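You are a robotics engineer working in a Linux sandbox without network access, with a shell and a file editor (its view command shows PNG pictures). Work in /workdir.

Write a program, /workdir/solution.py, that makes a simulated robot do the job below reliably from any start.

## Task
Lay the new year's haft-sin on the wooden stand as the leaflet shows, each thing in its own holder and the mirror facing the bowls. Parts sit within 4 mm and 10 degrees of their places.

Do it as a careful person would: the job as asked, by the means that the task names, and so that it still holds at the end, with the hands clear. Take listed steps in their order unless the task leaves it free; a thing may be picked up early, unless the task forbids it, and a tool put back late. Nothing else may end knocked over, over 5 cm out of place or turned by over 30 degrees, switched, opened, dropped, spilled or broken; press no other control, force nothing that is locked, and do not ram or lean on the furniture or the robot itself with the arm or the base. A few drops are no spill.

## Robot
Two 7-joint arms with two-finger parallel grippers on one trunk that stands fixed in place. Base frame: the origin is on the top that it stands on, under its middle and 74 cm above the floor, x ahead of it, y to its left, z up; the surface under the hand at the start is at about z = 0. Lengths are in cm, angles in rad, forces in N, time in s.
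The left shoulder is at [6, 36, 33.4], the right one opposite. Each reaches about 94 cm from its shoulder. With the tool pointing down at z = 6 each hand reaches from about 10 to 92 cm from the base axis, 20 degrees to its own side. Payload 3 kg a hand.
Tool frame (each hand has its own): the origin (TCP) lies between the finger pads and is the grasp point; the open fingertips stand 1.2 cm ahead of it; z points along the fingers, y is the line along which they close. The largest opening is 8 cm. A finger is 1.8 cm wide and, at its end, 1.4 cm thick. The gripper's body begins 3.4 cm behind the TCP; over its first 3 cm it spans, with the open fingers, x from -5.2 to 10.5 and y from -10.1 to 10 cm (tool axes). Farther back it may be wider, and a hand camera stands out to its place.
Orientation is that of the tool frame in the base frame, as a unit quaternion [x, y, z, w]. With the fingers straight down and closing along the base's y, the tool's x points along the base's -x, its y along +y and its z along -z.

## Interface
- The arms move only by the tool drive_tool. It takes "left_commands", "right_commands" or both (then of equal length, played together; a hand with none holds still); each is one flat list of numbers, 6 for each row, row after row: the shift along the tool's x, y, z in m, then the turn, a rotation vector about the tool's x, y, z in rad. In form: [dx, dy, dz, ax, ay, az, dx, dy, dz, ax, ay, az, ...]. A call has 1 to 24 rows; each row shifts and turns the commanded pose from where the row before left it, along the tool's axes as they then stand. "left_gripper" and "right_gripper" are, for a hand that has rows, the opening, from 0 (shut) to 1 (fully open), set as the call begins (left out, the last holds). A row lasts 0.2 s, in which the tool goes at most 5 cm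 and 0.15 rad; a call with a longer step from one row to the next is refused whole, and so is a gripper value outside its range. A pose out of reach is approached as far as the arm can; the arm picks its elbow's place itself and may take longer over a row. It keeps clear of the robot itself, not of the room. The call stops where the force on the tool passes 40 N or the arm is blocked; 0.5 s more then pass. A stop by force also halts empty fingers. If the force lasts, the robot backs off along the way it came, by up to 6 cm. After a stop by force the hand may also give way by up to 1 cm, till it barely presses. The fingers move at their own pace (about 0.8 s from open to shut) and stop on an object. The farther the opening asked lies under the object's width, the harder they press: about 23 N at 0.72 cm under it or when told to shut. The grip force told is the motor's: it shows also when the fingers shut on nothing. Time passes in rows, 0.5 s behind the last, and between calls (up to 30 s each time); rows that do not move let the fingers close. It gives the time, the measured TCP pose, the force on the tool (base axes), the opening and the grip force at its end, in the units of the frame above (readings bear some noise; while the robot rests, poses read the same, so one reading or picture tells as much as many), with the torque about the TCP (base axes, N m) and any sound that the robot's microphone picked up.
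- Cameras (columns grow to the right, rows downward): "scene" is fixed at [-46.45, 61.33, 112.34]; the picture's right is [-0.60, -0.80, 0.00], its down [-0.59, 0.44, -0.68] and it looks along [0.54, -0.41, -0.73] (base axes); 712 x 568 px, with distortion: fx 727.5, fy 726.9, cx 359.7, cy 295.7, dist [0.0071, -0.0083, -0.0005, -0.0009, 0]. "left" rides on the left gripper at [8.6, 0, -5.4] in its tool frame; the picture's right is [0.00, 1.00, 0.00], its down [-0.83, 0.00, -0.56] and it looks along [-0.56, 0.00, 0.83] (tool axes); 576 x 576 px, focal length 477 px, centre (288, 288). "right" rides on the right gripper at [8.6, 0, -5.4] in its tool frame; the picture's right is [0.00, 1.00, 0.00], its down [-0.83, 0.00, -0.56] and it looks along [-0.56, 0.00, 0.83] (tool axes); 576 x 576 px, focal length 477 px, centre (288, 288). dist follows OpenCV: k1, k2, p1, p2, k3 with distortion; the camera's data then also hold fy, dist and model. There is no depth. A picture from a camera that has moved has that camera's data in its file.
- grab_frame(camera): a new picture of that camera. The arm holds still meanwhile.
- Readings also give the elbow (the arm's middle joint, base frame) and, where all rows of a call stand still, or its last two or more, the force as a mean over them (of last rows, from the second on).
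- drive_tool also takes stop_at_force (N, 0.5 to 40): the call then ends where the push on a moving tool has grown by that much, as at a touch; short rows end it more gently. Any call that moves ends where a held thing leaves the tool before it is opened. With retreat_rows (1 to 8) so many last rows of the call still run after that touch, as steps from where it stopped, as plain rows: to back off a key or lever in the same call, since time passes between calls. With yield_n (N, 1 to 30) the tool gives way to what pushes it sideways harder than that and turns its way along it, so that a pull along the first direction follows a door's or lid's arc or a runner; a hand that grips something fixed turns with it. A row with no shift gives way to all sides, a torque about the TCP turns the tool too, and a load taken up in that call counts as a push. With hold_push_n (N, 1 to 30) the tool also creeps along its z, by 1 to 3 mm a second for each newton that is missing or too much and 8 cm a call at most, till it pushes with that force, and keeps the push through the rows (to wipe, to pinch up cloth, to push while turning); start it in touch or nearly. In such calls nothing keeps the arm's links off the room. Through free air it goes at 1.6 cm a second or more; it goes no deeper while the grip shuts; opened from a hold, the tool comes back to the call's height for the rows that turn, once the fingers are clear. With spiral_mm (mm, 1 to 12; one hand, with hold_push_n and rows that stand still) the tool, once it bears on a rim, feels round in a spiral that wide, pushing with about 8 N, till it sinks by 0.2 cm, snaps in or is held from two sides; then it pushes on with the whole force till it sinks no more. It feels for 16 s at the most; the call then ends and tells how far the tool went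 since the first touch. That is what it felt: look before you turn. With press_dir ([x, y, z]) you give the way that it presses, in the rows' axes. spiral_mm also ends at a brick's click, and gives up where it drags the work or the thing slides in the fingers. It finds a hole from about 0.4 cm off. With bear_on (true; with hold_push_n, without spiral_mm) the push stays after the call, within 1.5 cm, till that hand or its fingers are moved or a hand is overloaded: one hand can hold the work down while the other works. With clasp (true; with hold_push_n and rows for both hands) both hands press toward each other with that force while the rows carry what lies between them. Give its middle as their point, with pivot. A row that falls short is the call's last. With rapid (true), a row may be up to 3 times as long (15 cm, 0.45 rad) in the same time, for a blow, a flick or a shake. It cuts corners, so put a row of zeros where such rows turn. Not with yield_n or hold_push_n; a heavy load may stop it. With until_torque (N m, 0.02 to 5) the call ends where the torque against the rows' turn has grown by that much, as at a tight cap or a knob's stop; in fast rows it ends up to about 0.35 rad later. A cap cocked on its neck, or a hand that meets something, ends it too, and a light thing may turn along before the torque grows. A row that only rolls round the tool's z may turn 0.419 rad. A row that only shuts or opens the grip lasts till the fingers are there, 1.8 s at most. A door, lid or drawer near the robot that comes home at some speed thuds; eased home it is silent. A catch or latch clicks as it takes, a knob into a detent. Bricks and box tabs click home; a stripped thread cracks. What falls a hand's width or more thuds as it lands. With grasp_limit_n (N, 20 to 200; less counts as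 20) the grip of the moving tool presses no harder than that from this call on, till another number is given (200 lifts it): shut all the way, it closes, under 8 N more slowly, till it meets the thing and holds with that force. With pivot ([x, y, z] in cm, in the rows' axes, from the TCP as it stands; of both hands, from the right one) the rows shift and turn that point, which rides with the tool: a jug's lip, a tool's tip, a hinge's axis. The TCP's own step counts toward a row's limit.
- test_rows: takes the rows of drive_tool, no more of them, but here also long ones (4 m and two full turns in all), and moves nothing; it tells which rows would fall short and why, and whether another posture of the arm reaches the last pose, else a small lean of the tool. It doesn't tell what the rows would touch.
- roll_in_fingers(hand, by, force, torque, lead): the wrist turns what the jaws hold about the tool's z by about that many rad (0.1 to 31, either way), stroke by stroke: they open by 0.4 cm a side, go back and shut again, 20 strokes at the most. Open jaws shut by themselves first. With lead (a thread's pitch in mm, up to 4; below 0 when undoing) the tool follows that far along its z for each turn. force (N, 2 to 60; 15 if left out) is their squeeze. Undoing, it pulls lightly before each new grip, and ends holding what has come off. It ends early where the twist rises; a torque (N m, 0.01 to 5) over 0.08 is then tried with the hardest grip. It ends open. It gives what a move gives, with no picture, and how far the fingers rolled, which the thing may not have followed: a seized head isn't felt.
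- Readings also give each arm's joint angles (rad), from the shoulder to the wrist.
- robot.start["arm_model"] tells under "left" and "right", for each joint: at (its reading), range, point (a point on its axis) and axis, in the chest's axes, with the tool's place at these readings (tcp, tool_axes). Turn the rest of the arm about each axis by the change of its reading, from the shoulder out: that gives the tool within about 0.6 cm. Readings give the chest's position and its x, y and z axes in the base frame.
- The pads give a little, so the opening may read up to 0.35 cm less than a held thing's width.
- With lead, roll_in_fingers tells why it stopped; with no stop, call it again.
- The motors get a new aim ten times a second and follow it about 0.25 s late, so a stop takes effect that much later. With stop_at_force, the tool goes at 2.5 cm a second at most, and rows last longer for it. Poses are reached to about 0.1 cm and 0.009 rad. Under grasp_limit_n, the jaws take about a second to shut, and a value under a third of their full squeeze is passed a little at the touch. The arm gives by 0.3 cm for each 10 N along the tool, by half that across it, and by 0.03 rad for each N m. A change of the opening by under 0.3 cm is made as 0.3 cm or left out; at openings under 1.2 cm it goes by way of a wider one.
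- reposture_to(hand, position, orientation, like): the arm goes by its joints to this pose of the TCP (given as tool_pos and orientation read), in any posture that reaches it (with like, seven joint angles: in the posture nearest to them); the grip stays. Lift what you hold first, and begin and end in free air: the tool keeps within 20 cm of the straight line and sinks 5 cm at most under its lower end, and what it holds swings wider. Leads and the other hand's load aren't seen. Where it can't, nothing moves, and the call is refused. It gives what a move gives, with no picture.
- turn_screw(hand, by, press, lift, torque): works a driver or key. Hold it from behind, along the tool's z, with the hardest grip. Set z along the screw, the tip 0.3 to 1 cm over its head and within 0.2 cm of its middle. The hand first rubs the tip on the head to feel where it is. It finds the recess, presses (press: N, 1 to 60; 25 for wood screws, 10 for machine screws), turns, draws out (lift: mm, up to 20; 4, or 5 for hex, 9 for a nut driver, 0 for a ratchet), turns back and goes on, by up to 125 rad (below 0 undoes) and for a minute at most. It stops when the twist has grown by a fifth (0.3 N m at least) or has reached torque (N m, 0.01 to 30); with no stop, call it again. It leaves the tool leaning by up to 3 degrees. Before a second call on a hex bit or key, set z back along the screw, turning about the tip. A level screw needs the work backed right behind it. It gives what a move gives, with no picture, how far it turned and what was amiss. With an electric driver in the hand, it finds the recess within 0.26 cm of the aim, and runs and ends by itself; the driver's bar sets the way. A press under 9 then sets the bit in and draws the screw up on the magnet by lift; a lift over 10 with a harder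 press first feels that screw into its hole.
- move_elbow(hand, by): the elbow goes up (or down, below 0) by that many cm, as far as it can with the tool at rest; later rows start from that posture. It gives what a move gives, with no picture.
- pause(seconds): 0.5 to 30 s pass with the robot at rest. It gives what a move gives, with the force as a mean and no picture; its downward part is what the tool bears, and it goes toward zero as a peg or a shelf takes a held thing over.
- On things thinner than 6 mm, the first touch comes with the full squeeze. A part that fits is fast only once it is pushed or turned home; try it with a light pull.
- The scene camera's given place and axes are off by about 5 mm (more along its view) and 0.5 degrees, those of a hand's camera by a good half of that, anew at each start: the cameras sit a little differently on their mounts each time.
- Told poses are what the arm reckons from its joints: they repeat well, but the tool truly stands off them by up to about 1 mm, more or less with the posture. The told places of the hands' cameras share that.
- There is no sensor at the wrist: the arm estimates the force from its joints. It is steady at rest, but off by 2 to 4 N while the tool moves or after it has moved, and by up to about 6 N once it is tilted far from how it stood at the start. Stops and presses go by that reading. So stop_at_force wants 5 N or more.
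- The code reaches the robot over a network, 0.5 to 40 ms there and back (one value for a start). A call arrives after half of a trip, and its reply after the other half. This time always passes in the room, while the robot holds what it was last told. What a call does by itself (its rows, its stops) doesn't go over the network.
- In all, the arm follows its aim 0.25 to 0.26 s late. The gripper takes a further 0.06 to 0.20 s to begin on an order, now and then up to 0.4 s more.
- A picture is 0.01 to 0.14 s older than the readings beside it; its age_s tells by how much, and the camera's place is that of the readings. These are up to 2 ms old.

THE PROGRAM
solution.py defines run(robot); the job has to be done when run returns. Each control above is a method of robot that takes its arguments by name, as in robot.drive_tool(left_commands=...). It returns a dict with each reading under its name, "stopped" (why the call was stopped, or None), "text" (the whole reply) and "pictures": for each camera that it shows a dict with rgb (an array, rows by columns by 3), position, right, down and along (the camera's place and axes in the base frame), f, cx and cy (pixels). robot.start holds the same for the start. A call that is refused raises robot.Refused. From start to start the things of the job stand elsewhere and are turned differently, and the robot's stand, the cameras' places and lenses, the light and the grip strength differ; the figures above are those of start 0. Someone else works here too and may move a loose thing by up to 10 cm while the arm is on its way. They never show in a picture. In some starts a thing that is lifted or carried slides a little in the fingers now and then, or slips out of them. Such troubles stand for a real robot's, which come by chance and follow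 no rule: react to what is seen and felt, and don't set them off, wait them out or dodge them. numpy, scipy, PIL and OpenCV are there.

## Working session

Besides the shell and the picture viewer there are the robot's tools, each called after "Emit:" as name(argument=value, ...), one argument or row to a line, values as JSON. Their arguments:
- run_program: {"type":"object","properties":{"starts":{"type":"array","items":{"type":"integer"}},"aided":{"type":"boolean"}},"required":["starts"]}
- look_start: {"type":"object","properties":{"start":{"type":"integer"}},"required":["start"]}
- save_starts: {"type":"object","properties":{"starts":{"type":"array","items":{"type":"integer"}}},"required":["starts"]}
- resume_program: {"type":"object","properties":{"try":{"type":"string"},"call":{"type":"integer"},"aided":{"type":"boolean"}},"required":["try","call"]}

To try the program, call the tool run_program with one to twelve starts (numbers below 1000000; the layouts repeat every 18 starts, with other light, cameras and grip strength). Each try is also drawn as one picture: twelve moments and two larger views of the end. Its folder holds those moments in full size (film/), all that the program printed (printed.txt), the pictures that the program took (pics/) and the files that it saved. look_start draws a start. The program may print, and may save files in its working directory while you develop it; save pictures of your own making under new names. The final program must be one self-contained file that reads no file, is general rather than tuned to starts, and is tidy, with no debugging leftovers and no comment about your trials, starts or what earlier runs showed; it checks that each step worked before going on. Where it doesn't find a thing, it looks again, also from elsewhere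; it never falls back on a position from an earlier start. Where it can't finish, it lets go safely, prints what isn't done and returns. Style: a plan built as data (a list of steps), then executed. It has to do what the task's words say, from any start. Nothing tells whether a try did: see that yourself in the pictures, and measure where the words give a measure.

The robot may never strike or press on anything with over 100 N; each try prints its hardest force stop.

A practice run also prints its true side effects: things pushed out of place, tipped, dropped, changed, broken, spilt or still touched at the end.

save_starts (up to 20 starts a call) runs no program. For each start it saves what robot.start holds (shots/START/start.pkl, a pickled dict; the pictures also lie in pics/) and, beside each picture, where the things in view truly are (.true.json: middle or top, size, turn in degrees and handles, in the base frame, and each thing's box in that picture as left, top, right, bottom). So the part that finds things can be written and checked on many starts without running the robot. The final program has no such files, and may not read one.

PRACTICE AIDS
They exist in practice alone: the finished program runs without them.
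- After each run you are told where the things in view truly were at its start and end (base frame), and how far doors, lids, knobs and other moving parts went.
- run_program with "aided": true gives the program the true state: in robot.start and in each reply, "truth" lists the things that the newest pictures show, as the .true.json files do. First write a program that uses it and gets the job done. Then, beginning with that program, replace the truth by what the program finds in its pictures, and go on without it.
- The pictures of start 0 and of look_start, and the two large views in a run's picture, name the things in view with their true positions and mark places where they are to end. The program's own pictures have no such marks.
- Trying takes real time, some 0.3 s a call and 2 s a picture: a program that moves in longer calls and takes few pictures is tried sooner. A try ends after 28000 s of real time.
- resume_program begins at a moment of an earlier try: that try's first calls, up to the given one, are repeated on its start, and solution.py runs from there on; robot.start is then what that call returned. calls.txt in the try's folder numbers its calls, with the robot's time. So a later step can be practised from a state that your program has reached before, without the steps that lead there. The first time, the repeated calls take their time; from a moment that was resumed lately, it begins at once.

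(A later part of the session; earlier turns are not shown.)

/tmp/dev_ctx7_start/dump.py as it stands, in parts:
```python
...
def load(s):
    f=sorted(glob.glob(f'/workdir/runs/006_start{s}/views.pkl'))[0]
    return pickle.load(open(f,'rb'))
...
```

```bash
cd /workdir/dev; python - <<'E'
import pickle,numpy as np
np.set_printoptions(precision=2,suppress=True,linewidth=200)
for r in pickle.load(open('h2.pkl','rb')):
    if 'wheat' in r['name']: print(r['run'],r['n'],'pri',r['pri'],'T',r['T'],*[f"| {f[0]} t{f[1]:.1f} a{f[2]:.2f} d{f[3]}" for f in r['fits'][::2]])
E
```

```text
24s0 0 pri [-0.03 -0.    0.04] T 0 | [-0.03 -0.    0.04] t0.7 a0.00 d[ 0. -0.  0.] | [-0.03 -0.    0.04] t0.7 a0.00 d[ 0. -0.  0.]
24s10 0 pri [-0.22 -0.03 -0.02] T 0 | [-0.22 -0.03 -0.02] t0.0 a0.00 d[0. 0. 0.] | [-0.22 -0.03 -0.02] t0.0 a0.00 d[0. 0. 0.]
24s11 0 pri [-0.09  0.    0.06] T 0 | [-0.09  0.    0.06] t0.0 a0.00 d[-0.  0.  0.] | [-0.09  0.    0.06] t0.0 a0.00 d[-0.  0.  0.]
24s7 1 pri [-0.06 -0.08 -0.67] T 3 | [-0.26 -0.06 -0.67] t0.8 a0.17 d[-0.19  0.02  0.  ] | [-0.16 -0.06 -0.72] t0.9 a0.19 d[-0.1   0.01 -0.05]
24s7 1 pri [-0.12 -0.07 -0.65] T 4 | [-0.27 -0.14 -0.66] t2.1 a0.20 d[-0.15 -0.06 -0.01] | [-0.17 -0.11 -0.73] t2.0 a0.21 d[-0.04 -0.04 -0.07]
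24s7 1 pri [-0.1  -0.07 -0.65] T 3 | [-0.22 -0.09 -0.66] t2.5 a0.22 d[-0.12 -0.02 -0.01] | [-0.12 -0.09 -0.7 ] t2.9 a0.30 d[-0.02 -0.02 -0.05]
24s7 1 pri [-0.12 -0.01 -0.66] T 3 | [-0.13 -0.02 -0.69] t3.1 a0.23 d[-0.01 -0.01 -0.03] | [-0.1  -0.04 -0.7 ] t2.9 a0.26 d[ 0.02 -0.03 -0.04]
24s7 1 pri [-0.21 -0.05 -0.73] T 4 | [-0.3  -0.09 -0.75] t2.8 a0.26 d[-0.08 -0.04 -0.02] | [-0.23 -0.07 -0.79] t2.7 a0.28 d[-0.02 -0.02 -0.06]
24s7 1 pri [-0.16 -0.05 -0.69] T 3 | [-0.22 -0.08 -0.71] t3.8 a0.32 d[-0.07 -0.03 -0.02] | [-0.17 -0.08 -0.74] t3.8 a0.33 d[-0.02 -0.02 -0.05]
24s7 1 pri [-0.16 -0.01 -0.71] T 3 | [-0.13 -0.01 -0.74] t4.5 a0.29 d[ 0.03  0.   -0.03] | [-0.16 -0.02 -0.74] t3.6 a0.25 d[-0.   -0.01 -0.03]
24s7 1 pri [-0.09 -0.07 -0.74] T 1 | [-0.09 -0.07 -0.76] t5.3 a0.24 d[-0.    0.   -0.03] | [-0.09 -0.07 -0.76] t5.2 a0.26 d[-0.    0.   -0.02]
24s7 1 pri [-0.15 -0.08 -0.65] T 3 | [-0.17 -0.1  -0.67] t4.4 a0.25 d[-0.02 -0.02 -0.03] | [-0.14 -0.11 -0.68] t3.7 a0.26 d[ 0.02 -0.03 -0.04]
24s7 1 pri [-0.17 -0.07 -0.7 ] T 4 | [-0.23 -0.11 -0.71] t2.4 a0.25 d[-0.06 -0.04 -0.01] | [-0.18 -0.1  -0.74] t2.4 a0.23 d[-0.01 -0.03 -0.04]
24s7 1 pri [ 0.07  0.02 -0.08] T 2 | [ 0.31  0.1  -0.09] t1.6 a0.75 d[ 0.24  0.09 -0.01] | [ 0.16  0.06 -0.01] t2.0 a0.74 d[0.09 0.05 0.07]
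24s7 1 pri [ 0.03 -0.08 -0.14] T 2 | [ 0.34  0.01 -0.15] t1.3 a0.69 d[ 0.31  0.09 -0.01] | [ 0.15  0.   -0.03] t1.2 a0.74 d[0.12 0.08 0.1 ]
24s7 1 pri [ 0.02  0.05 -0.06] T 2 | [ 0.28  0.15 -0.07] t1.8 a0.75 d[ 0.26  0.1  -0.01] | [0.13 0.11 0.02] t1.8 a0.77 d[0.11 0.06 0.08]
24s7 1 pri [ 0.18 -0.04  0.33] T 2 | [-0.4   0.01  0.33] t2.1 a0.61 d[-0.57  0.05  0.  ] | [-0.11  0.02  0.15] t1.7 a0.60 d[-0.29  0.06 -0.17]
24s7 1 pri [0.18 0.02 0.35] T 1 | [-0.47  0.04  0.35] t2.3 a0.66 d[-0.65  0.02 -0.  ] | [-0.12  0.05  0.16] t1.6 a0.63 d[-0.3   0.03 -0.19]
24s7 1 pri [ 0.16 -0.    0.37] T 1 | [-0.45  0.05  0.36] t2.7 a0.65 d[-0.61  0.05 -0.  ] | [-0.14  0.07  0.2 ] t2.0 a0.66 d[-0.31  0.07 -0.17]
24s7 1 pri [0.2  0.01 0.39] T 1 | [-0.39  0.06  0.39] t3.1 a0.63 d[-0.58  0.05  0.  ] | [-0.09  0.08  0.22] t2.7 a0.63 d[-0.28  0.06 -0.17]
24s7 1 pri [0.21 0.03 0.41] T 1 | [-0.41  0.07  0.41] t2.6 a0.64 d[-0.62  0.04 -0.  ] | [-0.1   0.08  0.22] t1.8 a0.68 d[-0.31  0.05 -0.19]
24s7 1 pri [0.12 0.02 0.32] T 0 | [-0.49  0.05  0.32] t3.4 a0.68 d[-0.6   0.03 -0.  ] | [-0.17  0.06  0.14] t2.9 a0.64 d[-0.28  0.04 -0.18]
24s7 1 pri [0.1  0.03 0.34] T 2 | [-0.49  0.06  0.35] t1.7 a0.70 d[-0.59  0.03  0.01] | [-0.19  0.07  0.14] t1.5 a0.63 d[-0.28  0.05 -0.2 ]
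24s8 1 pri [-0.04  0.07 -0.03] T 1 | [ 0.23  0.08 -0.01] t3.1 a0.68 d[0.28 0.01 0.02] | [0.14 0.08 0.01] t1.6 a0.71 d[0.18 0.01 0.04]
24s9 0 pri [-0.02  0.03  0.15] T 0 | [-0.02  0.03  0.15] t0.3 a0.00 d[-0. -0.  0.] | [-0.02  0.03  0.15] t0.3 a0.00 d[-0. -0.  0.]
25s12 1 pri [-0.2  -0.04  0.  ] T 0 | [-0.2  -0.04  0.  ] t0.0 a0.00 d[-0. -0.  0.] | [-0.2  -0.04  0.  ] t0.0 a0.00 d[-0. -0.  0.]
25s13 1 pri [-0.09 -0.02  0.01] T 0 | [ 0.07 -0.02 -0.  ] t0.8 a0.35 d[ 0.16 -0.01 -0.01] | [ 0.04 -0.02  0.01] t0.9 a0.30 d[ 0.14 -0.    0.  ]
25s13 2 pri [-0.07 -0.04  0.12] T 5 | [ 0.02 -0.08  0.12] t6.1 a0.57 d[ 0.09 -0.04  0.  ] | [-0.02 -0.05  0.18] t6.4 a0.61 d[ 0.05 -0.01  0.06]
25s14 1 pri [-0.01  0.02 -0.05] T 0 | [ 0.24 -0.02 -0.06] t0.0 a0.30 d[ 0.25 -0.04 -0.  ] | [0.12 0.   0.07] t0.0 a0.35 d[ 0.12 -0.02  0.12]
25s14 2 pri [-0.09  0.02 -0.05] T 1 | [ 0.17  0.01 -0.06] t0.5 a0.68 d[ 0.26 -0.01 -0.01] | [-0.03 -0.    0.1 ] t0.3 a0.84 d[ 0.06 -0.02  0.15]
25s15 1 pri [-0.03  0.02 -0.  ] T 0 | [ 0.13 -0.03 -0.01] t0.0 a0.61 d[ 0.16 -0.04 -0.  ] | [-0.    0.    0.15] t0.9 a0.69 d[ 0.02 -0.02  0.15]
25s15 2 pri [-0.    0.01 -0.08] T 1 | [ 0.16 -0.02 -0.08] t0.8 a0.48 d[ 0.16 -0.03  0.  ] | [ 0.06 -0.01  0.08] t0.9 a0.77 d[ 0.07 -0.02  0.16]
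25s8 1 pri [-0.12  0.04  0.01] T 0 | [-0.08  0.01 -0.  ] t1.8 a0.45 d[ 0.04 -0.03 -0.01] | [-0.02  0.02  0.16] t0.0 a0.88 d[ 0.1  -0.01  0.15]
25s9 1 pri [-0.03 -0.04  0.04] T 0 | [ 0.03 -0.07  0.05] t0.7 a0.35 d[ 0.06 -0.03  0.01] | [-0.04 -0.04  0.09] t0.3 a0.35 d[-0.01 -0.01  0.05]
```

```bash
cd /workdir/dev; cat x_spiral.py; for d in ../runs/026_*; do echo == $d; grep -v "^   v" $d/trace.txt | cut -c1-330 | head -60; done
```

```text
import sys; sys.path.insert(0,'/workdir/dev')
import tracer,hs
from tracer import say,true_of
from hs import *
RNG=np.random.default_rng(1)
def look(job,arm,thing,grasped,holder,tag):
    v=picture(arm); th=replace(thing,frame=arm.tool@grasped); t=true_of(th)
    S=[x for x in tracer.STATE['truth'] if x['name']=='wooden stand']
    fit=measured([v],th,job.things,(0.3,0.1,0.2,0.02,0.06,0),level(v.tool))
    P=level(v.tool); d=tracer.vec(np.linalg.inv(P)@fit.frame@np.linalg.inv(th.frame)@P)
    say('X  ',tag,'true-prior',t and (np.array(t['centre'])-th.middle)@P[:3,:3],'tilt',t and t['tilt'],'fit',d,'stand',S and (S[0]['centre'],S[0]['yaw']))
def seat(job,route,thing,grasped,holder):
    arm,kind,rim=route.arm,thing.kind,HOLDERS[holder].top-STAND_TOP
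    say('X',thing.name,'lean',round(route.carry[-1,4]/DEG),'force',arm.readings[arm.side+'_grasp_force'])
    seen=job.goal(holder)
    arm.move([shifted(job.setting(route,thing,grasped,seen),(rim+HOVER)*UP)],stride=2.0)
    own=picture(arm); seen=job.stand_shift(own,seen)@seen; held=np.linalg.inv(own.tool)@arm.tool@grasped
    arm.move([shifted(job.setting(route,thing,held,seen),(rim+1)*UP)],stride=.8)
    base=shifted(arm.tool,seen[:3,3]-(arm.tool@held)[:3,3]); L=level(arm.tool)[:3,:3]
    look(job,arm,thing,grasped,holder,'start')
    def touch(aside,stride):
        at=shifted(base,L[:,:2]@aside)
        for _ in range(2):
            to=shifted(arm.tool,at[:3,3]+(rim+.3)*UP-arm.tool[:3,3]); arm.drive([to],stride=.5)
        before=(arm.tool[:3,3]-base[:3,3])@L
        r=arm.drive([shifted(arm.tool,-1.7*UP)],stride=stride,stop_at_force=5)
        say('X    touch',np.array(aside),'stride',stride,'before',before,'at',(arm.tool[:3,3]-base[:3,3])@L,'F',np.array(arm.readings[arm.side+'_ft_force'])@L,'T',np.array(arm.readings[arm.side+'_wrist_torque'])@L)
    def up(): arm.drive([at_height(arm.tool,base[2,3]+rim+.3)],stride=.5)
    if MODE=='touch':
        for r in (0,.13,.26):
            for a in ([0] if r==0 else np.arange(6)*60*DEG+r*2):
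                touch((r*np.cos(a),r*np.sin(a)),.1); up()
            look(job,arm,thing,grasped,holder,'after ring %.2f'%r)
    else:
        for aside,push in (((.25,0),3),((0,.25),3),((-.25,0),6),((0,-.3),6)):
            touch(aside,.1)
            r=arm.call('drive_tool',**{arm.side+'_commands':[0.]*6},hold_push_n=push,spiral_mm=5,press_dir=(-UP@arm.tool[:3,:3]).tolist())
            say('X    spiral',push,'at',(arm.tool[:3,3]-base[:3,3])@L,'t',r['time'],'stopped',r['stopped'],'|',[l for l in r['text'].split('\n') if 'sank' in l or 'spiral' in l or 'felt' in l or 'first touch' in l][:1])
            look(job,arm,thing,grasped,holder,'after'); up()
    real(job,route,thing,grasped,holder)
real=Job.seat
def main(robot):
    global MODE
    job=Job(robot); job.survey(); Job.seat=seat
    todo=[('garlic','back left ring',-36,'touch'),('wheatgrass','back middle ring',-58,'spiral'),('coins','third front ring',0,'spiral'),('sumac','first front ring',-24,'touch'),('vinegar','fifth front ring',-36,'spiral')]
    if __import__('os').getcwd().endswith(('15','13')):
        todo=[(a,b,c,'touch' if d=='spiral' else 'spiral') for a,b,c,d in todo]
    for name,holder,lean,MODE in todo:
        KINDS[name].leans=(lean,*[l for l in KINDS[name].leans if l!=lean])
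        try: job.attempt(name,holder)
        except Trouble: job.take_over(job.arms[0]); job.take_over(job.arms[1])
def run(robot): tracer.run(robot,main)
== ../runs/026_start12
survey t 99.8 views 16 [] missing [] [33.19 -0.06  0.    0.    0.   -0.22] [-0.11 -0.08 -0.01  0.48  0.21 -0.28] [ 0.02  0.02 -0.05  0.   -0.29 -0.04]
LAY garlic back left ring t 99.8 call 75
  route garlic ('left', array([ 16.56, -20.58,   9.4 ,  20.  , -36.  ]), array([ 34.52,   8.44,   9.4 ,  20.  , -36.  ]), np.float64(2.4), 3.4, 0.0) cpu 11
  held [-1.97  0.    2.77] gap 5.47
X garlic lean -36 force 21.3
X   start true-prior [0.05 0.04 0.03] tilt 0 fit [ 0.08  0.02 -0.08  0.16  0.83 -0.  ] stand ([33.2, 0.0, 2.1], -90.0)
   stopped drive_tool stopped in row 13 (left hand): the force on the tool changed by as much as was asked; the commanded pose now lies on the row's line, as far along as t
X    touch [0. 0.] stride 0.1 before [0.01 0.07 1.19] at [-0.03  0.05  0.07] F [ 0.75 -0.27  1.1 ] T [-0.11  0.21  0.11]
X   after ring 0.00 true-prior [-0.01  0.01  0.05] tilt 0 fit [ 0.05  0.03 -0.08  0.14  0.75  0.  ] stand ([33.2, 0.0, 2.1], -90.0)
   stopped drive_tool stopped in row 7 (left hand): the force on the tool changed by as much as was asked; the commanded pose now lies on the row's line, as far along as th
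X    touch [0.13 0.03] stride 0.1 before [0.09 0.02 1.11] at [0.13 0.01 0.6 ] F [-0.79  1.35  1.3 ] T [-0.14  0.06  0.14]
   stopped drive_tool stopped in row 13 (left hand): the force on the tool changed by as much as was asked; the commanded pose now lies on the row's line, as far along as t
X    touch [0.03 0.13] stride 0.1 before [0.02 0.06 1.05] at [-0.02  0.07  0.08] F [0.28 1.39 3.2 ] T [ 0.11 -0.05  0.19]
   stopped drive_tool stopped in row 13 (left hand): the force on the tool changed by as much as was asked; the commanded pose now lies on the row's line, as far along as t
X    touch [-0.09  0.09] stride 0.1 before [-0.15  0.13  1.06] at [-0.19  0.08  0.12] F [0.3  0.53 2.1 ] T [ 0.   -0.09  0.06]
   stopped drive_tool stopped in row 13 (left hand): the force on the tool changed by as much as was asked; the commanded pose now lies on the row's line, as far along as t
X    touch [-0.13 -0.03] stride 0.1 before [-0.07 -0.05  1.16] at [-0.14 -0.1   0.11] F [0.71 0.81 3.2 ] T [-0.22  0.04  0.04]
   stopped drive_tool stopped in row 7 (left hand): the force on the tool changed by as much as was asked; the commanded pose now lies on the row's line, as far along as th
X    touch [-0.03 -0.13] stride 0.1 before [-0.1  -0.08  1.03] at [-0.08 -0.12  0.6 ] F [0.62 0.84 1.2 ] T [-0.08  0.17 -0.09]
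   stopped drive_tool stopped in row 7 (left hand): the force on the tool changed by as much as was asked; the commanded pose now lies on the row's line, as far along as th
X    touch [ 0.09 -0.09] stride 0.1 before [ 0.08 -0.1   1.1 ] at [ 0.01 -0.11  0.59] F [0.12 0.91 1.5 ] T [-0.    0.38  0.08]
X   after ring 0.13 true-prior [ 0.12 -0.03 -0.01] tilt 2 fit [ 0.08  0.03 -0.07 -0.07 -1.16 -0.  ] stand ([33.2, 0.0, 2.1], -90.0)
   stopped drive_tool stopped in row 7 (left hand): the force on the tool changed by as much as was asked; the commanded pose now lies on the row's line, as far along as th
X    touch [0.23 0.13] stride 0.1 before [0.29 0.12 1.1 ] at [0.26 0.1  0.69] F [-1.3   2.59  1.7 ] T [-0.28 -0.03  0.21]
   stopped drive_tool stopped in row 7 (left hand): the force on the tool changed by as much as was asked; the commanded pose now lies on the row's line, as far along as th
X    touch [0.   0.26] stride 0.1 before [-0.05  0.3   1.06] at [0.03 0.16 0.65] F [-1.12  0.72  1.5 ] T [-0.11  0.03  0.12]
   stopped drive_tool stopped in row 9 (left hand): the force on the tool changed by as much as was asked; the commanded pose now lies on the row's line, as far along as th
X    touch [-0.22  0.13] stride 0.1 before [-0.2   0.13  1.09] at [-0.26  0.11  0.56] F [-0.54  1.15  0.2 ] T [-0.13 -0.02  0.02]
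   stopped drive_tool stopped in row 7 (left hand): the force on the tool changed by as much as was asked; the commanded pose now lies on the row's line, as far along as th
X    touch [-0.23 -0.13] stride 0.1 before [-0.23 -0.19  1.09] at [-0.24 -0.17  0.64] F [0.94 1.15 1.6 ] T [-0.23 -0.02 -0.11]
   stopped drive_tool stopped in row 7 (left hand): the force on the tool changed by as much as was asked; the commanded pose now lies on the row's line, as far along as th
X    touch [-0.   -0.26] stride 0.1 before [ 0.01 -0.26  1.09] at [-0.02 -0.26  0.7 ] F [-0.48  1.02  1.2 ] T [-0.22  0.11  0.23]
   stopped drive_tool stopped in row 7 (left hand): the force on the tool changed by as much as was asked; the commanded pose now lies on the row's line, as far along as th
X    touch [ 0.22 -0.13] stride 0.1 before [ 0.25 -0.15  1.1 ] at [ 0.19 -0.13  0.7 ] F [ 0.18 -0.38  2.  ] T [ 0.05  0.1  -0.12]
X   after ring 0.26 true-prior [ 0.04  0.06 -0.02] tilt 4 fit [ 0.06  0.01 -0.05 -0.15 -1.69 -0.  ] stand ([33.2, 0.0, 2.1], -90.0)
   touch miss [0.07 0.03 0.04] gap 5.47 True
  sits True garlic off [-0.01 -0.02  0.  ] tilt 0.6 q1.00
LAY wheatgrass back middle ring t 207.6 call 163
  route wheatgrass ('right', array([ 10.37,  -1.16,  17.26, -12.  , -58.  ]), array([ 34.45,  -0.4 ,  17.26, -52.  , -58.  ]), np.float64(5.6), 3.2, 0.0) cpu 16
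  held [-2.66  0.    2.22] gap 5.47
X wheatgrass lean -58 force 21.0
X   start true-prior [0.11 0.   0.05] tilt 0 fit [0. 0. 0. 0. 0. 0.] stand ([33.2, 0.0, 2.1], -90.0)
   stopped drive_tool stopped in row 10 (right hand): the force on the tool changed by as much as was asked; the commanded pose now lies on the row's line, as far along as 
X    touch [0.25 0.  ] stride 0.1 before [ 0.22 -0.04  1.12] at [0.15 0.08 0.38] F [-0.64  0.64 -0.3 ] T [-0.07  0.11  0.07]
   stopped drive_tool stopped in row 1 (right hand): it sank and bears again, or is held from two sides; the commanded pose is now the measured one
X    spiral 3 at [ 0.12  0.07 -0.1 ] t 251.5 stopped stopped in row 1 (right hand): it sank and bears again, or is held from two sides; the commanded pose is now the measured one | ['the right tool went since the first touch: [-0.04, 0.07, -0.52]']
X   after true-prior [ 0.12 -0.01 -0.02] tilt 0 fit [ 0.  0.  0.  0. -0.  0.] stand ([33.2, 0.0, 2.1], -90.0)
   stopped drive_tool stopped in row 14 (right hand): the force on the tool changed by as much as was asked; the commanded pose now lies on the row's line, as far along as 
X    touch [0.   0.25] stride 0.1 before [0.07 0.22 1.02] at [-0.02  0.2  -0.1 ] F [ 0.5  -0.65  1.1 ] T [ 0.15  0.16 -0.02]
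   stopped drive_tool stopped in row 1 (right hand): it sank and bears again, or is held from two sides; the commanded pose is now the measured one
X    spiral 3 at [-0.31  0.07 -0.02] t 267.1 stopped stopped in row 1 (right hand): it sank and bears again, or is held from two sides; the commanded pose is now the measured one | ['the right tool went since the first touch: [-0.29, 0.18, 0.09]']
X   after true-prior [0.05 0.01 0.01] tilt 5 fit [-0. -0.  0. -0.  0. -0.] stand ([33.2, 0.0, 2.1], -90.0)
   stopped drive_tool stopped in row 14 (right hand): the force on the tool changed by as much as was asked; the commanded pose now lies on the row's line, as far along as 
X    touch [-0.25  0.  ] stride 0.1 before [-0.29  0.03  1.14] at [-0.26  0.02 -0.01] F [-0.43 -1.19  0.8 ] T [ 0.06  0.18 -0.03]
X    spiral 6 at [-0.69  0.14 -0.04] t 291.2 stopped None | ['the right tool went since the first touch: [-0.17, 0.43, -0.02]']
X   after true-prior [-0.01  0.02  0.12] tilt 14 fit [ 0.  0.  0. -0. -0.  0.] stand ([33.2, -0.2, 2.1], -90.0)
   stopped drive_tool stopped in row 11 (right hand): the force on the tool changed by as much as was asked; the commanded pose now lies on the row's line, as far along as 
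X    touch [ 0.  -0.3] stride 0.1 before [-0.04 -0.32  1.09] at [-0.05 -0.3   0.34] F [ 0.07 -0.56  0.7 ] T [0.09 0.21 0.06]
X    spiral 6 at [-0.55 -0.16 -0.13] t 315.1 stopped None | ['the right tool went since the first touch: [-0.2, 0.44, -0.48]']
X   after true-prior [-0.19  0.01  0.21] tilt 25 fit [-0. -0.  0.  0. -0. -0.] stand ([33.1, -0.3, 2.1], -90.0)
== ../runs/026_start15
survey t 101.6 views 16 [] missing [] [ 33.18 -10.11   0.     0.     0.    -0.17] [ 0.26  0.07  0.08 -0.27 -0.21  0.13] [ 0.14 -0.05 -0.2  -0.28 -0.01  0.14]
LAY garlic back left ring t 101.6 call 76
  route garlic ('right', array([ 32.49, -46.43,   9.4 , -20.  , -36.  ]), array([ 34.51,  -1.62,   9.4 ,  56.  , -36.  ]), np.float64(2.3), 3.4, 0.0) cpu 11
  held [-1.94 -0.    2.72] gap 5.46
X garlic lean -36 force 39.7
X   start true-prior [0.07 0.01 0.03] tilt 0 fit [ 0.07  0.02 -0.04  0.13 -3.65  0.  ] stand ([33.2, -10.0, 2.1], -90.0)
   stopped drive_tool stopped in row 16 (right hand): the force on the tool changed by as much as was asked; the commanded pose now lies on the row's line, as far along as 
X    touch [0.25 0.  ] stride 0.1 before [0.2  0.03 1.06] at [ 0.18  0.02 -0.13] F [-2.54  1.05  1.  ] T [-0.24 -0.31  0.08]
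X    spiral 3 at [ 0.05  0.07 -0.13] t 160.1 stopped None | ['the right tool went since the first touch: [-0.1, -0.09, 0.0]']
X   after true-prior [ 0.06 -0.03  0.05] tilt 0 fit [ 0.04  0.01  0.02 -0.35  1.19 -0.  ] stand ([33.1, -10.0, 2.1], -90.0)
   stopped drive_tool stopped in row 16 (right hand): the force on the tool changed by as much as was asked; the commanded pose now lies on the row's line, as far along as 
X    touch [0.   0.25] stride 0.1 before [0.06 0.3  1.1 ] at [ 0.02  0.17 -0.16] F [-0.64  0.05 -1.  ] T [-0.02  0.01  0.03]
   stopped drive_tool stopped in row 1 (right hand): it sank and bears again, or is held from two sides; the commanded pose is now the measured one
X    spiral 3 at [-0.13 -0.02 -0.09] t 173.3 stopped stopped in row 1 (right hand): it sank and bears again, or is held from two sides; the commanded pose is now the measured one | ['the right tool went since the first touch: [0.1, -0.26, 0.05]']
X   after true-prior [ 0.07 -0.04  0.01] tilt 2 fit [ 0.07  0.04  0.01 -0.32 -1.02  0.  ] stand ([33.1, -10.0, 2.1], -90.0)
   stopped drive_tool stopped in row 10 (right hand): the force on the tool changed by as much as was asked; the commanded pose now lies on the row's line, as far along as 
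X    touch [-0.25  0.  ] stride 0.1 before [-0.26 -0.01  1.09] at [-0.2  -0.05  0.45] F [ 0.73 -0.35  0.  ] T [-0.03 -0.15  0.05]
   stopped drive_tool stopped in row 1 (right hand): it sank and bears again, or is held from two sides; the commanded pose is now the measured one
X    spiral 6 at [-0.11 -0.01 -0.11] t 182.3 stopped stopped in row 1 (right hand): it sank and bears again, or is held from two sides; the commanded pose is now the measured one | ['the right tool went since the first touch: [0.04, 0.09, -0.54]']
X   after true-prior [0.09 0.08 0.03] tilt 2 fit [ 0.04  0.06  0.08 -0.15 -2.84 -0.  ] stand ([33.1, -10.0, 2.1], -90.0)
   stopped drive_tool stopped in row 9 (right hand): the force on the tool changed by as much as was asked; the commanded pose now lies on the row's line, as far along as t
X    touch [ 0.  -0.3] stride 0.1 before [-0.01 -0.24  1.08] at [ 0.03 -0.14  0.46] F [-2.61  2.22 -0.5 ] T [-0.36 -0.41  0.17]
   stopped drive_tool stopped in row 1 (right hand): it sank and bears again, or is held from two sides; the commanded pose is now the measured one
X    spiral 6 at [ 0.01 -0.04 -0.13] t 191.6 stopped stopped in row 1 (right hand): it sank and bears again, or is held from two sides; the commanded pose is now the measured one | ['the right tool went since the first touch: [-0.1, 0.02, -0.57]']
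X   after true-prior [0.03 0.03 0.05] tilt 1 fit [ 0.01  0.02  0.11 -0.21 -0.59 -0.  ] stand ([33.1, -10.0, 2.1], -90.0)
   touch miss [0.1  0.04 0.04] gap 5.46 True
  sits True garlic off [-0.04 -0.09  0.  ] tilt 0.8 q1.00
LAY wheatgrass back middle ring t 205.7 call 136
  route wheatgrass ('left', array([ 48.75,  38.95,  12.8 , 100.  , -58.  ]), array([  33.76,  -10.09,   12.8 , -184.  ,  -58.  ]), np.float64(8.2), 3.2, 0.0) cpu 15
  held [-2.73  0.    2.23] gap 5.46
X wheatgrass lean -58 force 39.4
X   start true-prior [-0.02  0.    0.01] tilt 4 fit [ 0.  0. -0. -0.  0.  0.] stand ([33.1, -10.0, 2.1], -90.0)
   stopped drive_tool stopped in row 10 (left hand): the force on the tool changed by as much as was asked; the commanded pose now lies on the row's line, as far along as t
X    touch [0. 0.] stride 0.1 before [ 0.01 -0.05  1.11] at [-0.06 -0.03  0.52] F [-1.66  2.19  0.1 ] T [-0.25 -0.19  0.12]
X   after ring 0.00 true-prior [ 0.03 -0.07  0.02] tilt 4 fit [-0.  0. -0. -0.  0.  0.] stand ([33.1, -10.0, 2.1], -90.0)
   stopped drive_tool stopped in row 8 (left hand): the force on the tool changed by as much as was asked; the commanded pose now lies on the row's line, as far along as th
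X    touch [0.13 0.03] stride 0.1 before [0.16 0.07 1.15] at [0.11 0.06 0.59] F [-1.88  1.07  0.2 ] T [-0.13 -0.23  0.16]
   stopped drive_tool stopped in row 9 (left hand): the force on the tool changed by as much as was asked; the commanded pose now lies on the row's line, as far along as th
X    touch [0.03 0.13] stride 0.1 before [0.01 0.14 1.09] at [0.08 0.12 0.59] F [-1.12  1.62  0.  ] T [-0.03 -0.29  0.23]
   stopped drive_tool stopped in row 9 (left hand): the force on the tool changed by as much as was asked; the commanded pose now lies on the row's line, as far along as th
X    touch [-0.09  0.09] stride 0.1 before [-0.08  0.11  1.08] at [-0.19  0.04  0.53] F [-0.56 -0.54  0.6 ] T [ 0.09 -0.11  0.26]
   stopped drive_tool stopped in row 11 (left hand): the force on the tool changed by as much as was asked; the commanded pose now lies on the row's line, as far along as t
X    touch [-0.13 -0.03] stride 0.1 before [-0.11 -0.04  1.09] at [-0.25 -0.12  0.29] F [-1.34  1.91 -1.5 ] T [-0.14 -0.13  0.21]
   stopped drive_tool stopped in row 10 (left hand): the force on the tool changed by as much as was asked; the commanded pose now lies on the row's line, as far along as t
X    touch [-0.03 -0.13] stride 0.1 before [-0.12 -0.07  1.1 ] at [-0.19 -0.15  0.32] F [-3.79  1.13  2.8 ] T [-0.19 -0.21  0.19]
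   stopped drive_tool stopped in row 10 (left hand): the force on the tool changed by as much as was asked; the commanded pose now lies on the row's line, as far along as t
X    touch [ 0.09 -0.09] stride 0.1 before [ 0.1  -0.1   1.18] at [ 0.07 -0.09  0.53] F [-1.45  2.    0.7 ] T [-0.19 -0.26  0.21]
X   after ring 0.13 true-prior [0.09 0.02 0.02] tilt 4 fit [-0.  0. -0. -0.  0.  0.] stand ([33.1, -10.0, 2.1], -90.0)
   stopped drive_tool stopped in row 9 (left hand): the force on the tool changed by as much as was asked; the commanded pose now lies on the row's line, as far along as th
X    touch [0.23 0.13] stride 0.1 before [0.17 0.17 1.14] at [0.21 0.16 0.62] F [-2.    2.76  0.7 ] T [-0.03 -0.22  0.3 ]
   stopped drive_tool stopped in row 8 (left hand): the force on the tool changed by as much as was asked; the commanded pose now lies on the row's line, as far along as th
X    touch [0.   0.26] stride 0.1 before [-0.09  0.18  1.1 ] at [-0.04  0.2   0.62] F [-0.38  1.08  0.1 ] T [-0.14 -0.14  0.13]
   stopped drive_tool stopped in row 8 (left hand): the force on the tool changed by as much as was asked; the commanded pose now lies on the row's line, as far along as th
X    touch [-0.22  0.13] stride 0.1 before [-0.18  0.1   1.16] at [-0.23  0.13  0.6 ] F [-1.05  0.63  0.2 ] T [-0.11 -0.31  0.1 ]
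   stopped drive_tool stopped in row 9 (left hand): the force on the tool changed by as much as was asked; the commanded pose now lies on the row's line, as far along as th
X    touch [-0.23 -0.13] stride 0.1 before [-0.24 -0.17  1.07] at [-0.29 -0.09  0.41] F [-1.16  2.22 -0.7 ] T [-0.16 -0.25  0.21]
   stopped drive_tool stopped in row 11 (left hand): the force on the tool changed by as much as was asked; the commanded pose now lies on the row's line, as far along as t
X    touch [-0.   -0.26] stride 0.1 before [ 0.03 -0.28  1.09] at [-0.12 -0.25  0.37] F [-2.34  1.84  0.4 ] T [-0.2  -0.3   0.19]
   stopped drive_tool stopped in row 8 (left hand): the force on the tool changed by as much as was asked; the commanded pose now lies on the row's line, as far along as th
X    touch [ 0.22 -0.13] stride 0.1 before [ 0.31 -0.09  1.14] at [ 0.26 -0.11  0.55] F [-0.83  1.84  0.7 ] T [-0.16 -0.04  0.29]
```

```bash
cd /workdir/dev; cat t_touch2.py; export OMP_NUM_THREADS=1 OPENBLAS_NUM_THREADS=1; python t_touch2.py 024,025 2>&1 | cut -c1-400 | tail -40
```

```text
from devlib import *
import re
rows=[]
for f in sorted(sum([glob.glob(f'/workdir/runs/{r}_*/trace.txt') for r in sys.argv[1].split(',')],[])):
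    L=pickle.load(open(f.replace('trace.txt','views.pkl'),'rb')); v=None
    S=[t for w in L[:30] for t in w['truth'] if t['name']=='wooden stand'][0]['centre']
    for l in open(f):
        m=re.match(r"LAY (.+?) (slot|left .*|right .*|back .*|\w+ front ring) t",l)
        if m: name,holder=m[1],m[2]; k=0
        m=re.match(r"   v\[(\d+).*sight_in_hand",l)
        if m: v=int(m[1])
        m=re.search(r"touch miss \[(.+?)\]",l)
        if m and v is not None:
            miss=np.array([float(x) for x in m[1].split()]); w=L[v]; v=None
            fs=[x for x in w['fits'] if x[1]==name]; st=[x for x in w['fits'] if x[1]=='stand'][-1][3]
            h=HOLDERS[holder]; ge=moved(st,np.array([[h.x,h.y,1.8]]))[0]; gt=np.array([S[0]+h.x,S[1]+h.y,1.8])
            tr=[t for t in w['truth'] if NAMES.get(t['name'])==name]
            if not tr: continue
            t=min(tr,key=lambda t:np.linalg.norm(np.array(t['centre'])-gt)); R=level(w['tool'])[:3,:3]
            mid=lambda F:moved(F,KINDS[name].middle[None])[0]
            c=np.array(t['centre']); lean=np.arcsin(-w['tool'][2,0])/DEG
            rows.append(dict(run=f.split('/')[3][1:].replace('_start','s'),name=name,k=k,lean=lean,side=w['side'][0],pri=(mid(fs[0][2])-c)@R,post=(mid(fs[-1][3])-c)@R,goal=(ge-gt)@R,miss=miss@R,tt=t['tilt'],et=tilt(fs[-1][3])/DEG)); k+=1
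pickle.dump(rows,open('touch.pkl','wb'))
for r in sorted(rows,key=lambda r:r['miss'][2]):
    if KINDS[r['name']].bands and 'egg' not in r['name'] and r['name']!='wheatgrass':
        off=-(r['post']-r['goal'])+r['miss']
        print(f"{r['run']:6} {r['name'][:4]} k{r['k']} {r['side']}{r['lean']:4.0f} pri",r['pri'][:2],'post',r['post'][:2],'goal',r['goal'][:2],'miss',r['miss'],'OFF',off[:2],'%.2f'%np.hypot(*off[:2]),'T',r['tt'],'%.0f'%r['et'])
24s0   suma k1 l -37 pri [ 0.41 -0.09] post [ 0.11 -0.09] goal [ 0.11 -0.03] miss [0.03 0.01 0.11] OFF [0.03 0.07] 0.08 T 6 7
24s10  garl k0 r -24 pri [-0.22 -0.05] post [-0.05 -0.05] goal [-0.01 -0.07] miss [0.05 0.05 0.11] OFF [0.09 0.03] 0.09 T 1 2
24s11  sama k0 r -24 pri [0.01 0.03] post [0.03 0.02] goal [ 0.05 -0.  ] miss [ 0.03 -0.    0.12] OFF [ 0.05 -0.03] 0.05 T 0 0
25s9   coin k1 l   1 pri [-0.1 -0.1] post [ 0.03 -0.06] goal [-0.11 -0.09] miss [-0.01 -0.01  0.14] OFF [-0.16 -0.04] 0.16 T 1 2
24s10  suma k0 l  24 pri [0.32 0.02] post [0.04 0.03] goal [-0.05 -0.02] miss [ 0.03 -0.06  0.15] OFF [-0.06 -0.11] 0.12 T 1 3
25s12  sama k0 r  -0 pri [ 0.15 -0.12] post [ 0.02 -0.12] goal [ 0.02 -0.07] miss [-0.05 -0.03  0.16] OFF [-0.05  0.02] 0.06 T 0 1
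25s14  coin k1 l  24 pri [0.38 0.11] post [0.89 0.08] goal [0.03 0.08] miss [-0.03  0.06  0.17] OFF [-0.89  0.05] 0.89 T 1 7
25s9   sama k1 l  24 pri [ 0.09 -0.09] post [-0.14 -0.12] goal [-0.1  -0.14] miss [-0.05  0.    0.17] OFF [-0.01 -0.02] 0.03 T 0 1
25s14  garl k0 r -24 pri [ 0.18 -0.08] post [ 0.17 -0.08] goal [ 0.14 -0.11] miss [ 0.05 -0.05  0.18] OFF [ 0.01 -0.08] 0.08 T 0 0
25s13  olea k1 r  12 pri [0.07 0.03] post [-0.09 -0.02] goal [ 0.01 -0.04] miss [-0.07  0.07  0.3 ] OFF [0.03 0.05] 0.06 T 1 0
24s10  sama k0 l -48 pri [-0.01  0.  ] post [0.3  0.01] goal [ 0.03 -0.03] miss [ 0.07 -0.04  0.31] OFF [-0.2  -0.08] 0.22 T 0 1
25s8   garl k0 r -48 pri [-0.02 -0.04] post [ 0.21 -0.04] goal [ 0.02 -0.07] miss [-0.03 -0.08  0.31] OFF [-0.21 -0.11] 0.24 T 1 5
25s13  coin k0 l -24 pri [ 0.04 -0.02] post [ 0.05 -0.02] goal [-0.03  0.03] miss [0.04 0.06 0.38] OFF [-0.04  0.1 ] 0.11 T 0 0
25s12  olea k0 r -36 pri [-0.04 -0.04] post [ 0.07 -0.  ] goal [ 0.02 -0.06] miss [-0.01 -0.03  0.39] OFF [-0.07 -0.1 ] 0.12 T 0 1
24s0   suma k0 l -36 pri [0.42 0.  ] post [0.31 0.  ] goal [ 0.1  -0.03] miss [ 0.01 -0.06  0.47] OFF [-0.21 -0.09] 0.23 T 5 1
24s7   suma k0 r -24 pri [-0.1   0.03] post [-0.03  0.03] goal [-0.03  0.01] miss [-0.01  0.09  0.47] OFF [-0.01  0.08] 0.08 T 0 1
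25s13  olea k0 l -36 pri [-0.05  0.  ] post [-0.01 -0.  ] goal [-0.03 -0.03] miss [ 0.01 -0.01  0.48] OFF [-0.01 -0.04] 0.04 T 0 1
25s15  garl k1 r -38 pri [-0.09  0.07] post [-0.08  0.06] goal [-0.05  0.02] miss [ 0.09 -0.07  0.49] OFF [ 0.11 -0.11] 0.16 T 5 6
25s9   coin k0 l   0 pri [-0.07 -0.12] post [ 0.08 -0.13] goal [-0.1  -0.08] miss [ 0.1  -0.01  0.49] OFF [-0.08  0.03] 0.09 T 0 1
25s14  suma k0 r -24 pri [-0.11  0.01] post [-0.13  0.02] goal [-0.15  0.11] miss [-0.03 -0.01  0.52] OFF [-0.06  0.08] 0.10 T 1 1
24s7   sama k0 r -24 pri [-0.21 -0.02] post [-0.06 -0.04] goal [-0.06 -0.02] miss [-0.02 -0.03  0.53] OFF [-0.02 -0.01] 0.03 T 2 2
25s15  garl k0 r -36 pri [-0.08  0.05] post [0.03 0.05] goal [-0.08  0.03] miss [ 0.12 -0.01  0.53] OFF [ 0.02 -0.03] 0.04 T 2 2
24s7   sama k1 r -22 pri [-0.16  0.04] post [0.89 0.23] goal [-0.07 -0.02] miss [-0.01 -0.03  0.54] OFF [-0.96 -0.27] 1.00 T 0 20
25s14  olea k0 r -12 pri [0.13 0.13] post [0.17 0.13] goal [0.2  0.03] miss [ 0.   -0.01  0.56] OFF [ 0.03 -0.11] 0.12 T 1 1
25s13  garl k0 l -36 pri [-0.1  -0.04] post [ 0.12 -0.05] goal [-0.02 -0.03] miss [0.06 0.01 0.57] OFF [-0.07  0.02] 0.08 T 4 3
25s14  suma k1 r -24 pri [-0.05  0.06] post [-0.07  0.06] goal [-0.15  0.13] miss [-0.    0.05  0.57] OFF [-0.08  0.11] 0.14 T 0 1
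25s13  vine k0 l   0 pri [-0.02 -0.06] post [ 0.12 -0.08] goal [-0.03 -0.03] miss [ 0.04 -0.03  0.58] OFF [-0.12  0.02] 0.12 T 1 0
24s11  coin k0 l   0 pri [0.22 0.07] post [0.06 0.1 ] goal [0.08 0.01] miss [0.06 0.01 0.6 ] OFF [ 0.08 -0.08] 0.11 T 0 1
25s13  garl k1 l -39 pri [-0.18 -0.07] post [ 0.02 -0.06] goal [-0.01 -0.03] miss [ 0.05 -0.03  0.6 ] OFF [ 0.01 -0.01] 0.01 T 6 3
25s13  vine k1 l   1 pri [-0.08 -0.06] post [-0.04 -0.02] goal [-0.05 -0.02] miss [0.01 0.01 0.63] OFF [-0.01  0.01] 0.01 T 1 1
25s9   sama k0 l  24 pri [ 0.07 -0.1 ] post [-0.14 -0.13] goal [-0.1  -0.14] miss [-0.03 -0.02  0.63] OFF [ 0.01 -0.02] 0.02 T 0 1
25s14  coin k0 l  24 pri [0.4  0.11] post [-0.11  0.12] goal [0.02 0.08] miss [-0.06 -0.04  0.72] OFF [ 0.07 -0.08] 0.11 T 1 1
25s8   garl k1 l  -0 pri [-0.1   0.06] post [0.04 0.  ] goal [0.  0.1] miss [-0.09 -0.05  0.78] OFF [-0.13  0.04] 0.13 T 10 1
24s7   coin k0 l  36 pri [ 0.18 -0.04] post [-0.16 -0.01] goal [ 0.04 -0.  ] miss [-0.08 -0.09  0.79] OFF [ 0.12 -0.08] 0.14 T 0 1
25s14  olea k1 r -11 pri [0.13 0.1 ] post [0.16 0.14] goal [0.19 0.01] miss [0.08 0.03 0.8 ] OFF [ 0.11 -0.1 ] 0.15 T 0 1
24s11  coin k1 l  -0 pri [ 0.2  -0.02] post [-0.05 -0.05] goal [0.07 0.  ] miss [-0.02  0.08  0.83] OFF [0.1  0.13] 0.16 T 1 0
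24s7   coin k1 l  36 pri [ 0.19 -0.  ] post [-0.14  0.03] goal [0.04 0.  ] miss [0.09 0.03 0.84] OFF [0.28 0.  ] 0.28 T 0 1
25s13  olea k0 r  12 pri [-0.03  0.  ] post [-0.21 -0.03] goal [-0.   -0.04] miss [ 0.01 -0.01  0.87] OFF [ 0.22 -0.02] 0.22 T 2 1
25s8   garl k0 l   2 pri [-0.14 -0.  ] post [-0.07 -0.06] goal [-0.01  0.1 ] miss [ 0.06 -0.03  0.9 ] OFF [0.12 0.12] 0.17 T 10 2
25s13  olea k1 l -38 pri [-0.07 -0.  ] post [0.05 0.03] goal [-0.05 -0.03] miss [0.03 0.02 0.93] OFF [-0.06 -0.03] 0.07 T 2 4
```

```bash
cd /workdir/dev; python - <<'E'
import pickle,numpy as np
np.set_printoptions(precision=2,suppress=True,linewidth=200)
R=pickle.load(open('touch.pkl','rb'))
for n in ('egg','apple','candle','mirror','wheat'):
    print(n,np.sort([r['miss'][2]+r['pri'][2]-r['post'][2] for r in R if n in r['name']]))
E
```

```text
egg [-0.1  -0.04 -0.03 -0.02 -0.02  0.    0.    0.    0.    0.01  0.02  0.03  0.04  0.05  0.05  0.05]
apple [-0.04 -0.03 -0.03 -0.   -0.    0.03  0.03  0.05  0.06  0.08  0.38  0.42]
candle [-0.12 -0.09 -0.06 -0.04 -0.02 -0.02 -0.01 -0.01 -0.    0.    0.01  0.01  0.01  0.02  0.03  0.04  0.04  0.04  0.04  0.04  0.05  0.05  0.06  0.07  2.21]
mirror [-0.07 -0.04 -0.02 -0.02 -0.01  0.02  0.02  0.04  0.04  0.04  0.05  0.05  0.07  0.07  0.11  0.19  1.79  1.81  1.81  1.82]
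wheat [-0.05 -0.04 -0.02 -0.02 -0.02 -0.01 -0.01  0.    0.    0.01  0.01  0.01  0.02  0.03  0.03  0.03  0.05  0.06  0.06  0.06  0.11  0.41  0.44  0.51  0.6   0.62  0.64  0.79  0.86  0.88  0.89  0.95  1.03
  1.1 ]
```

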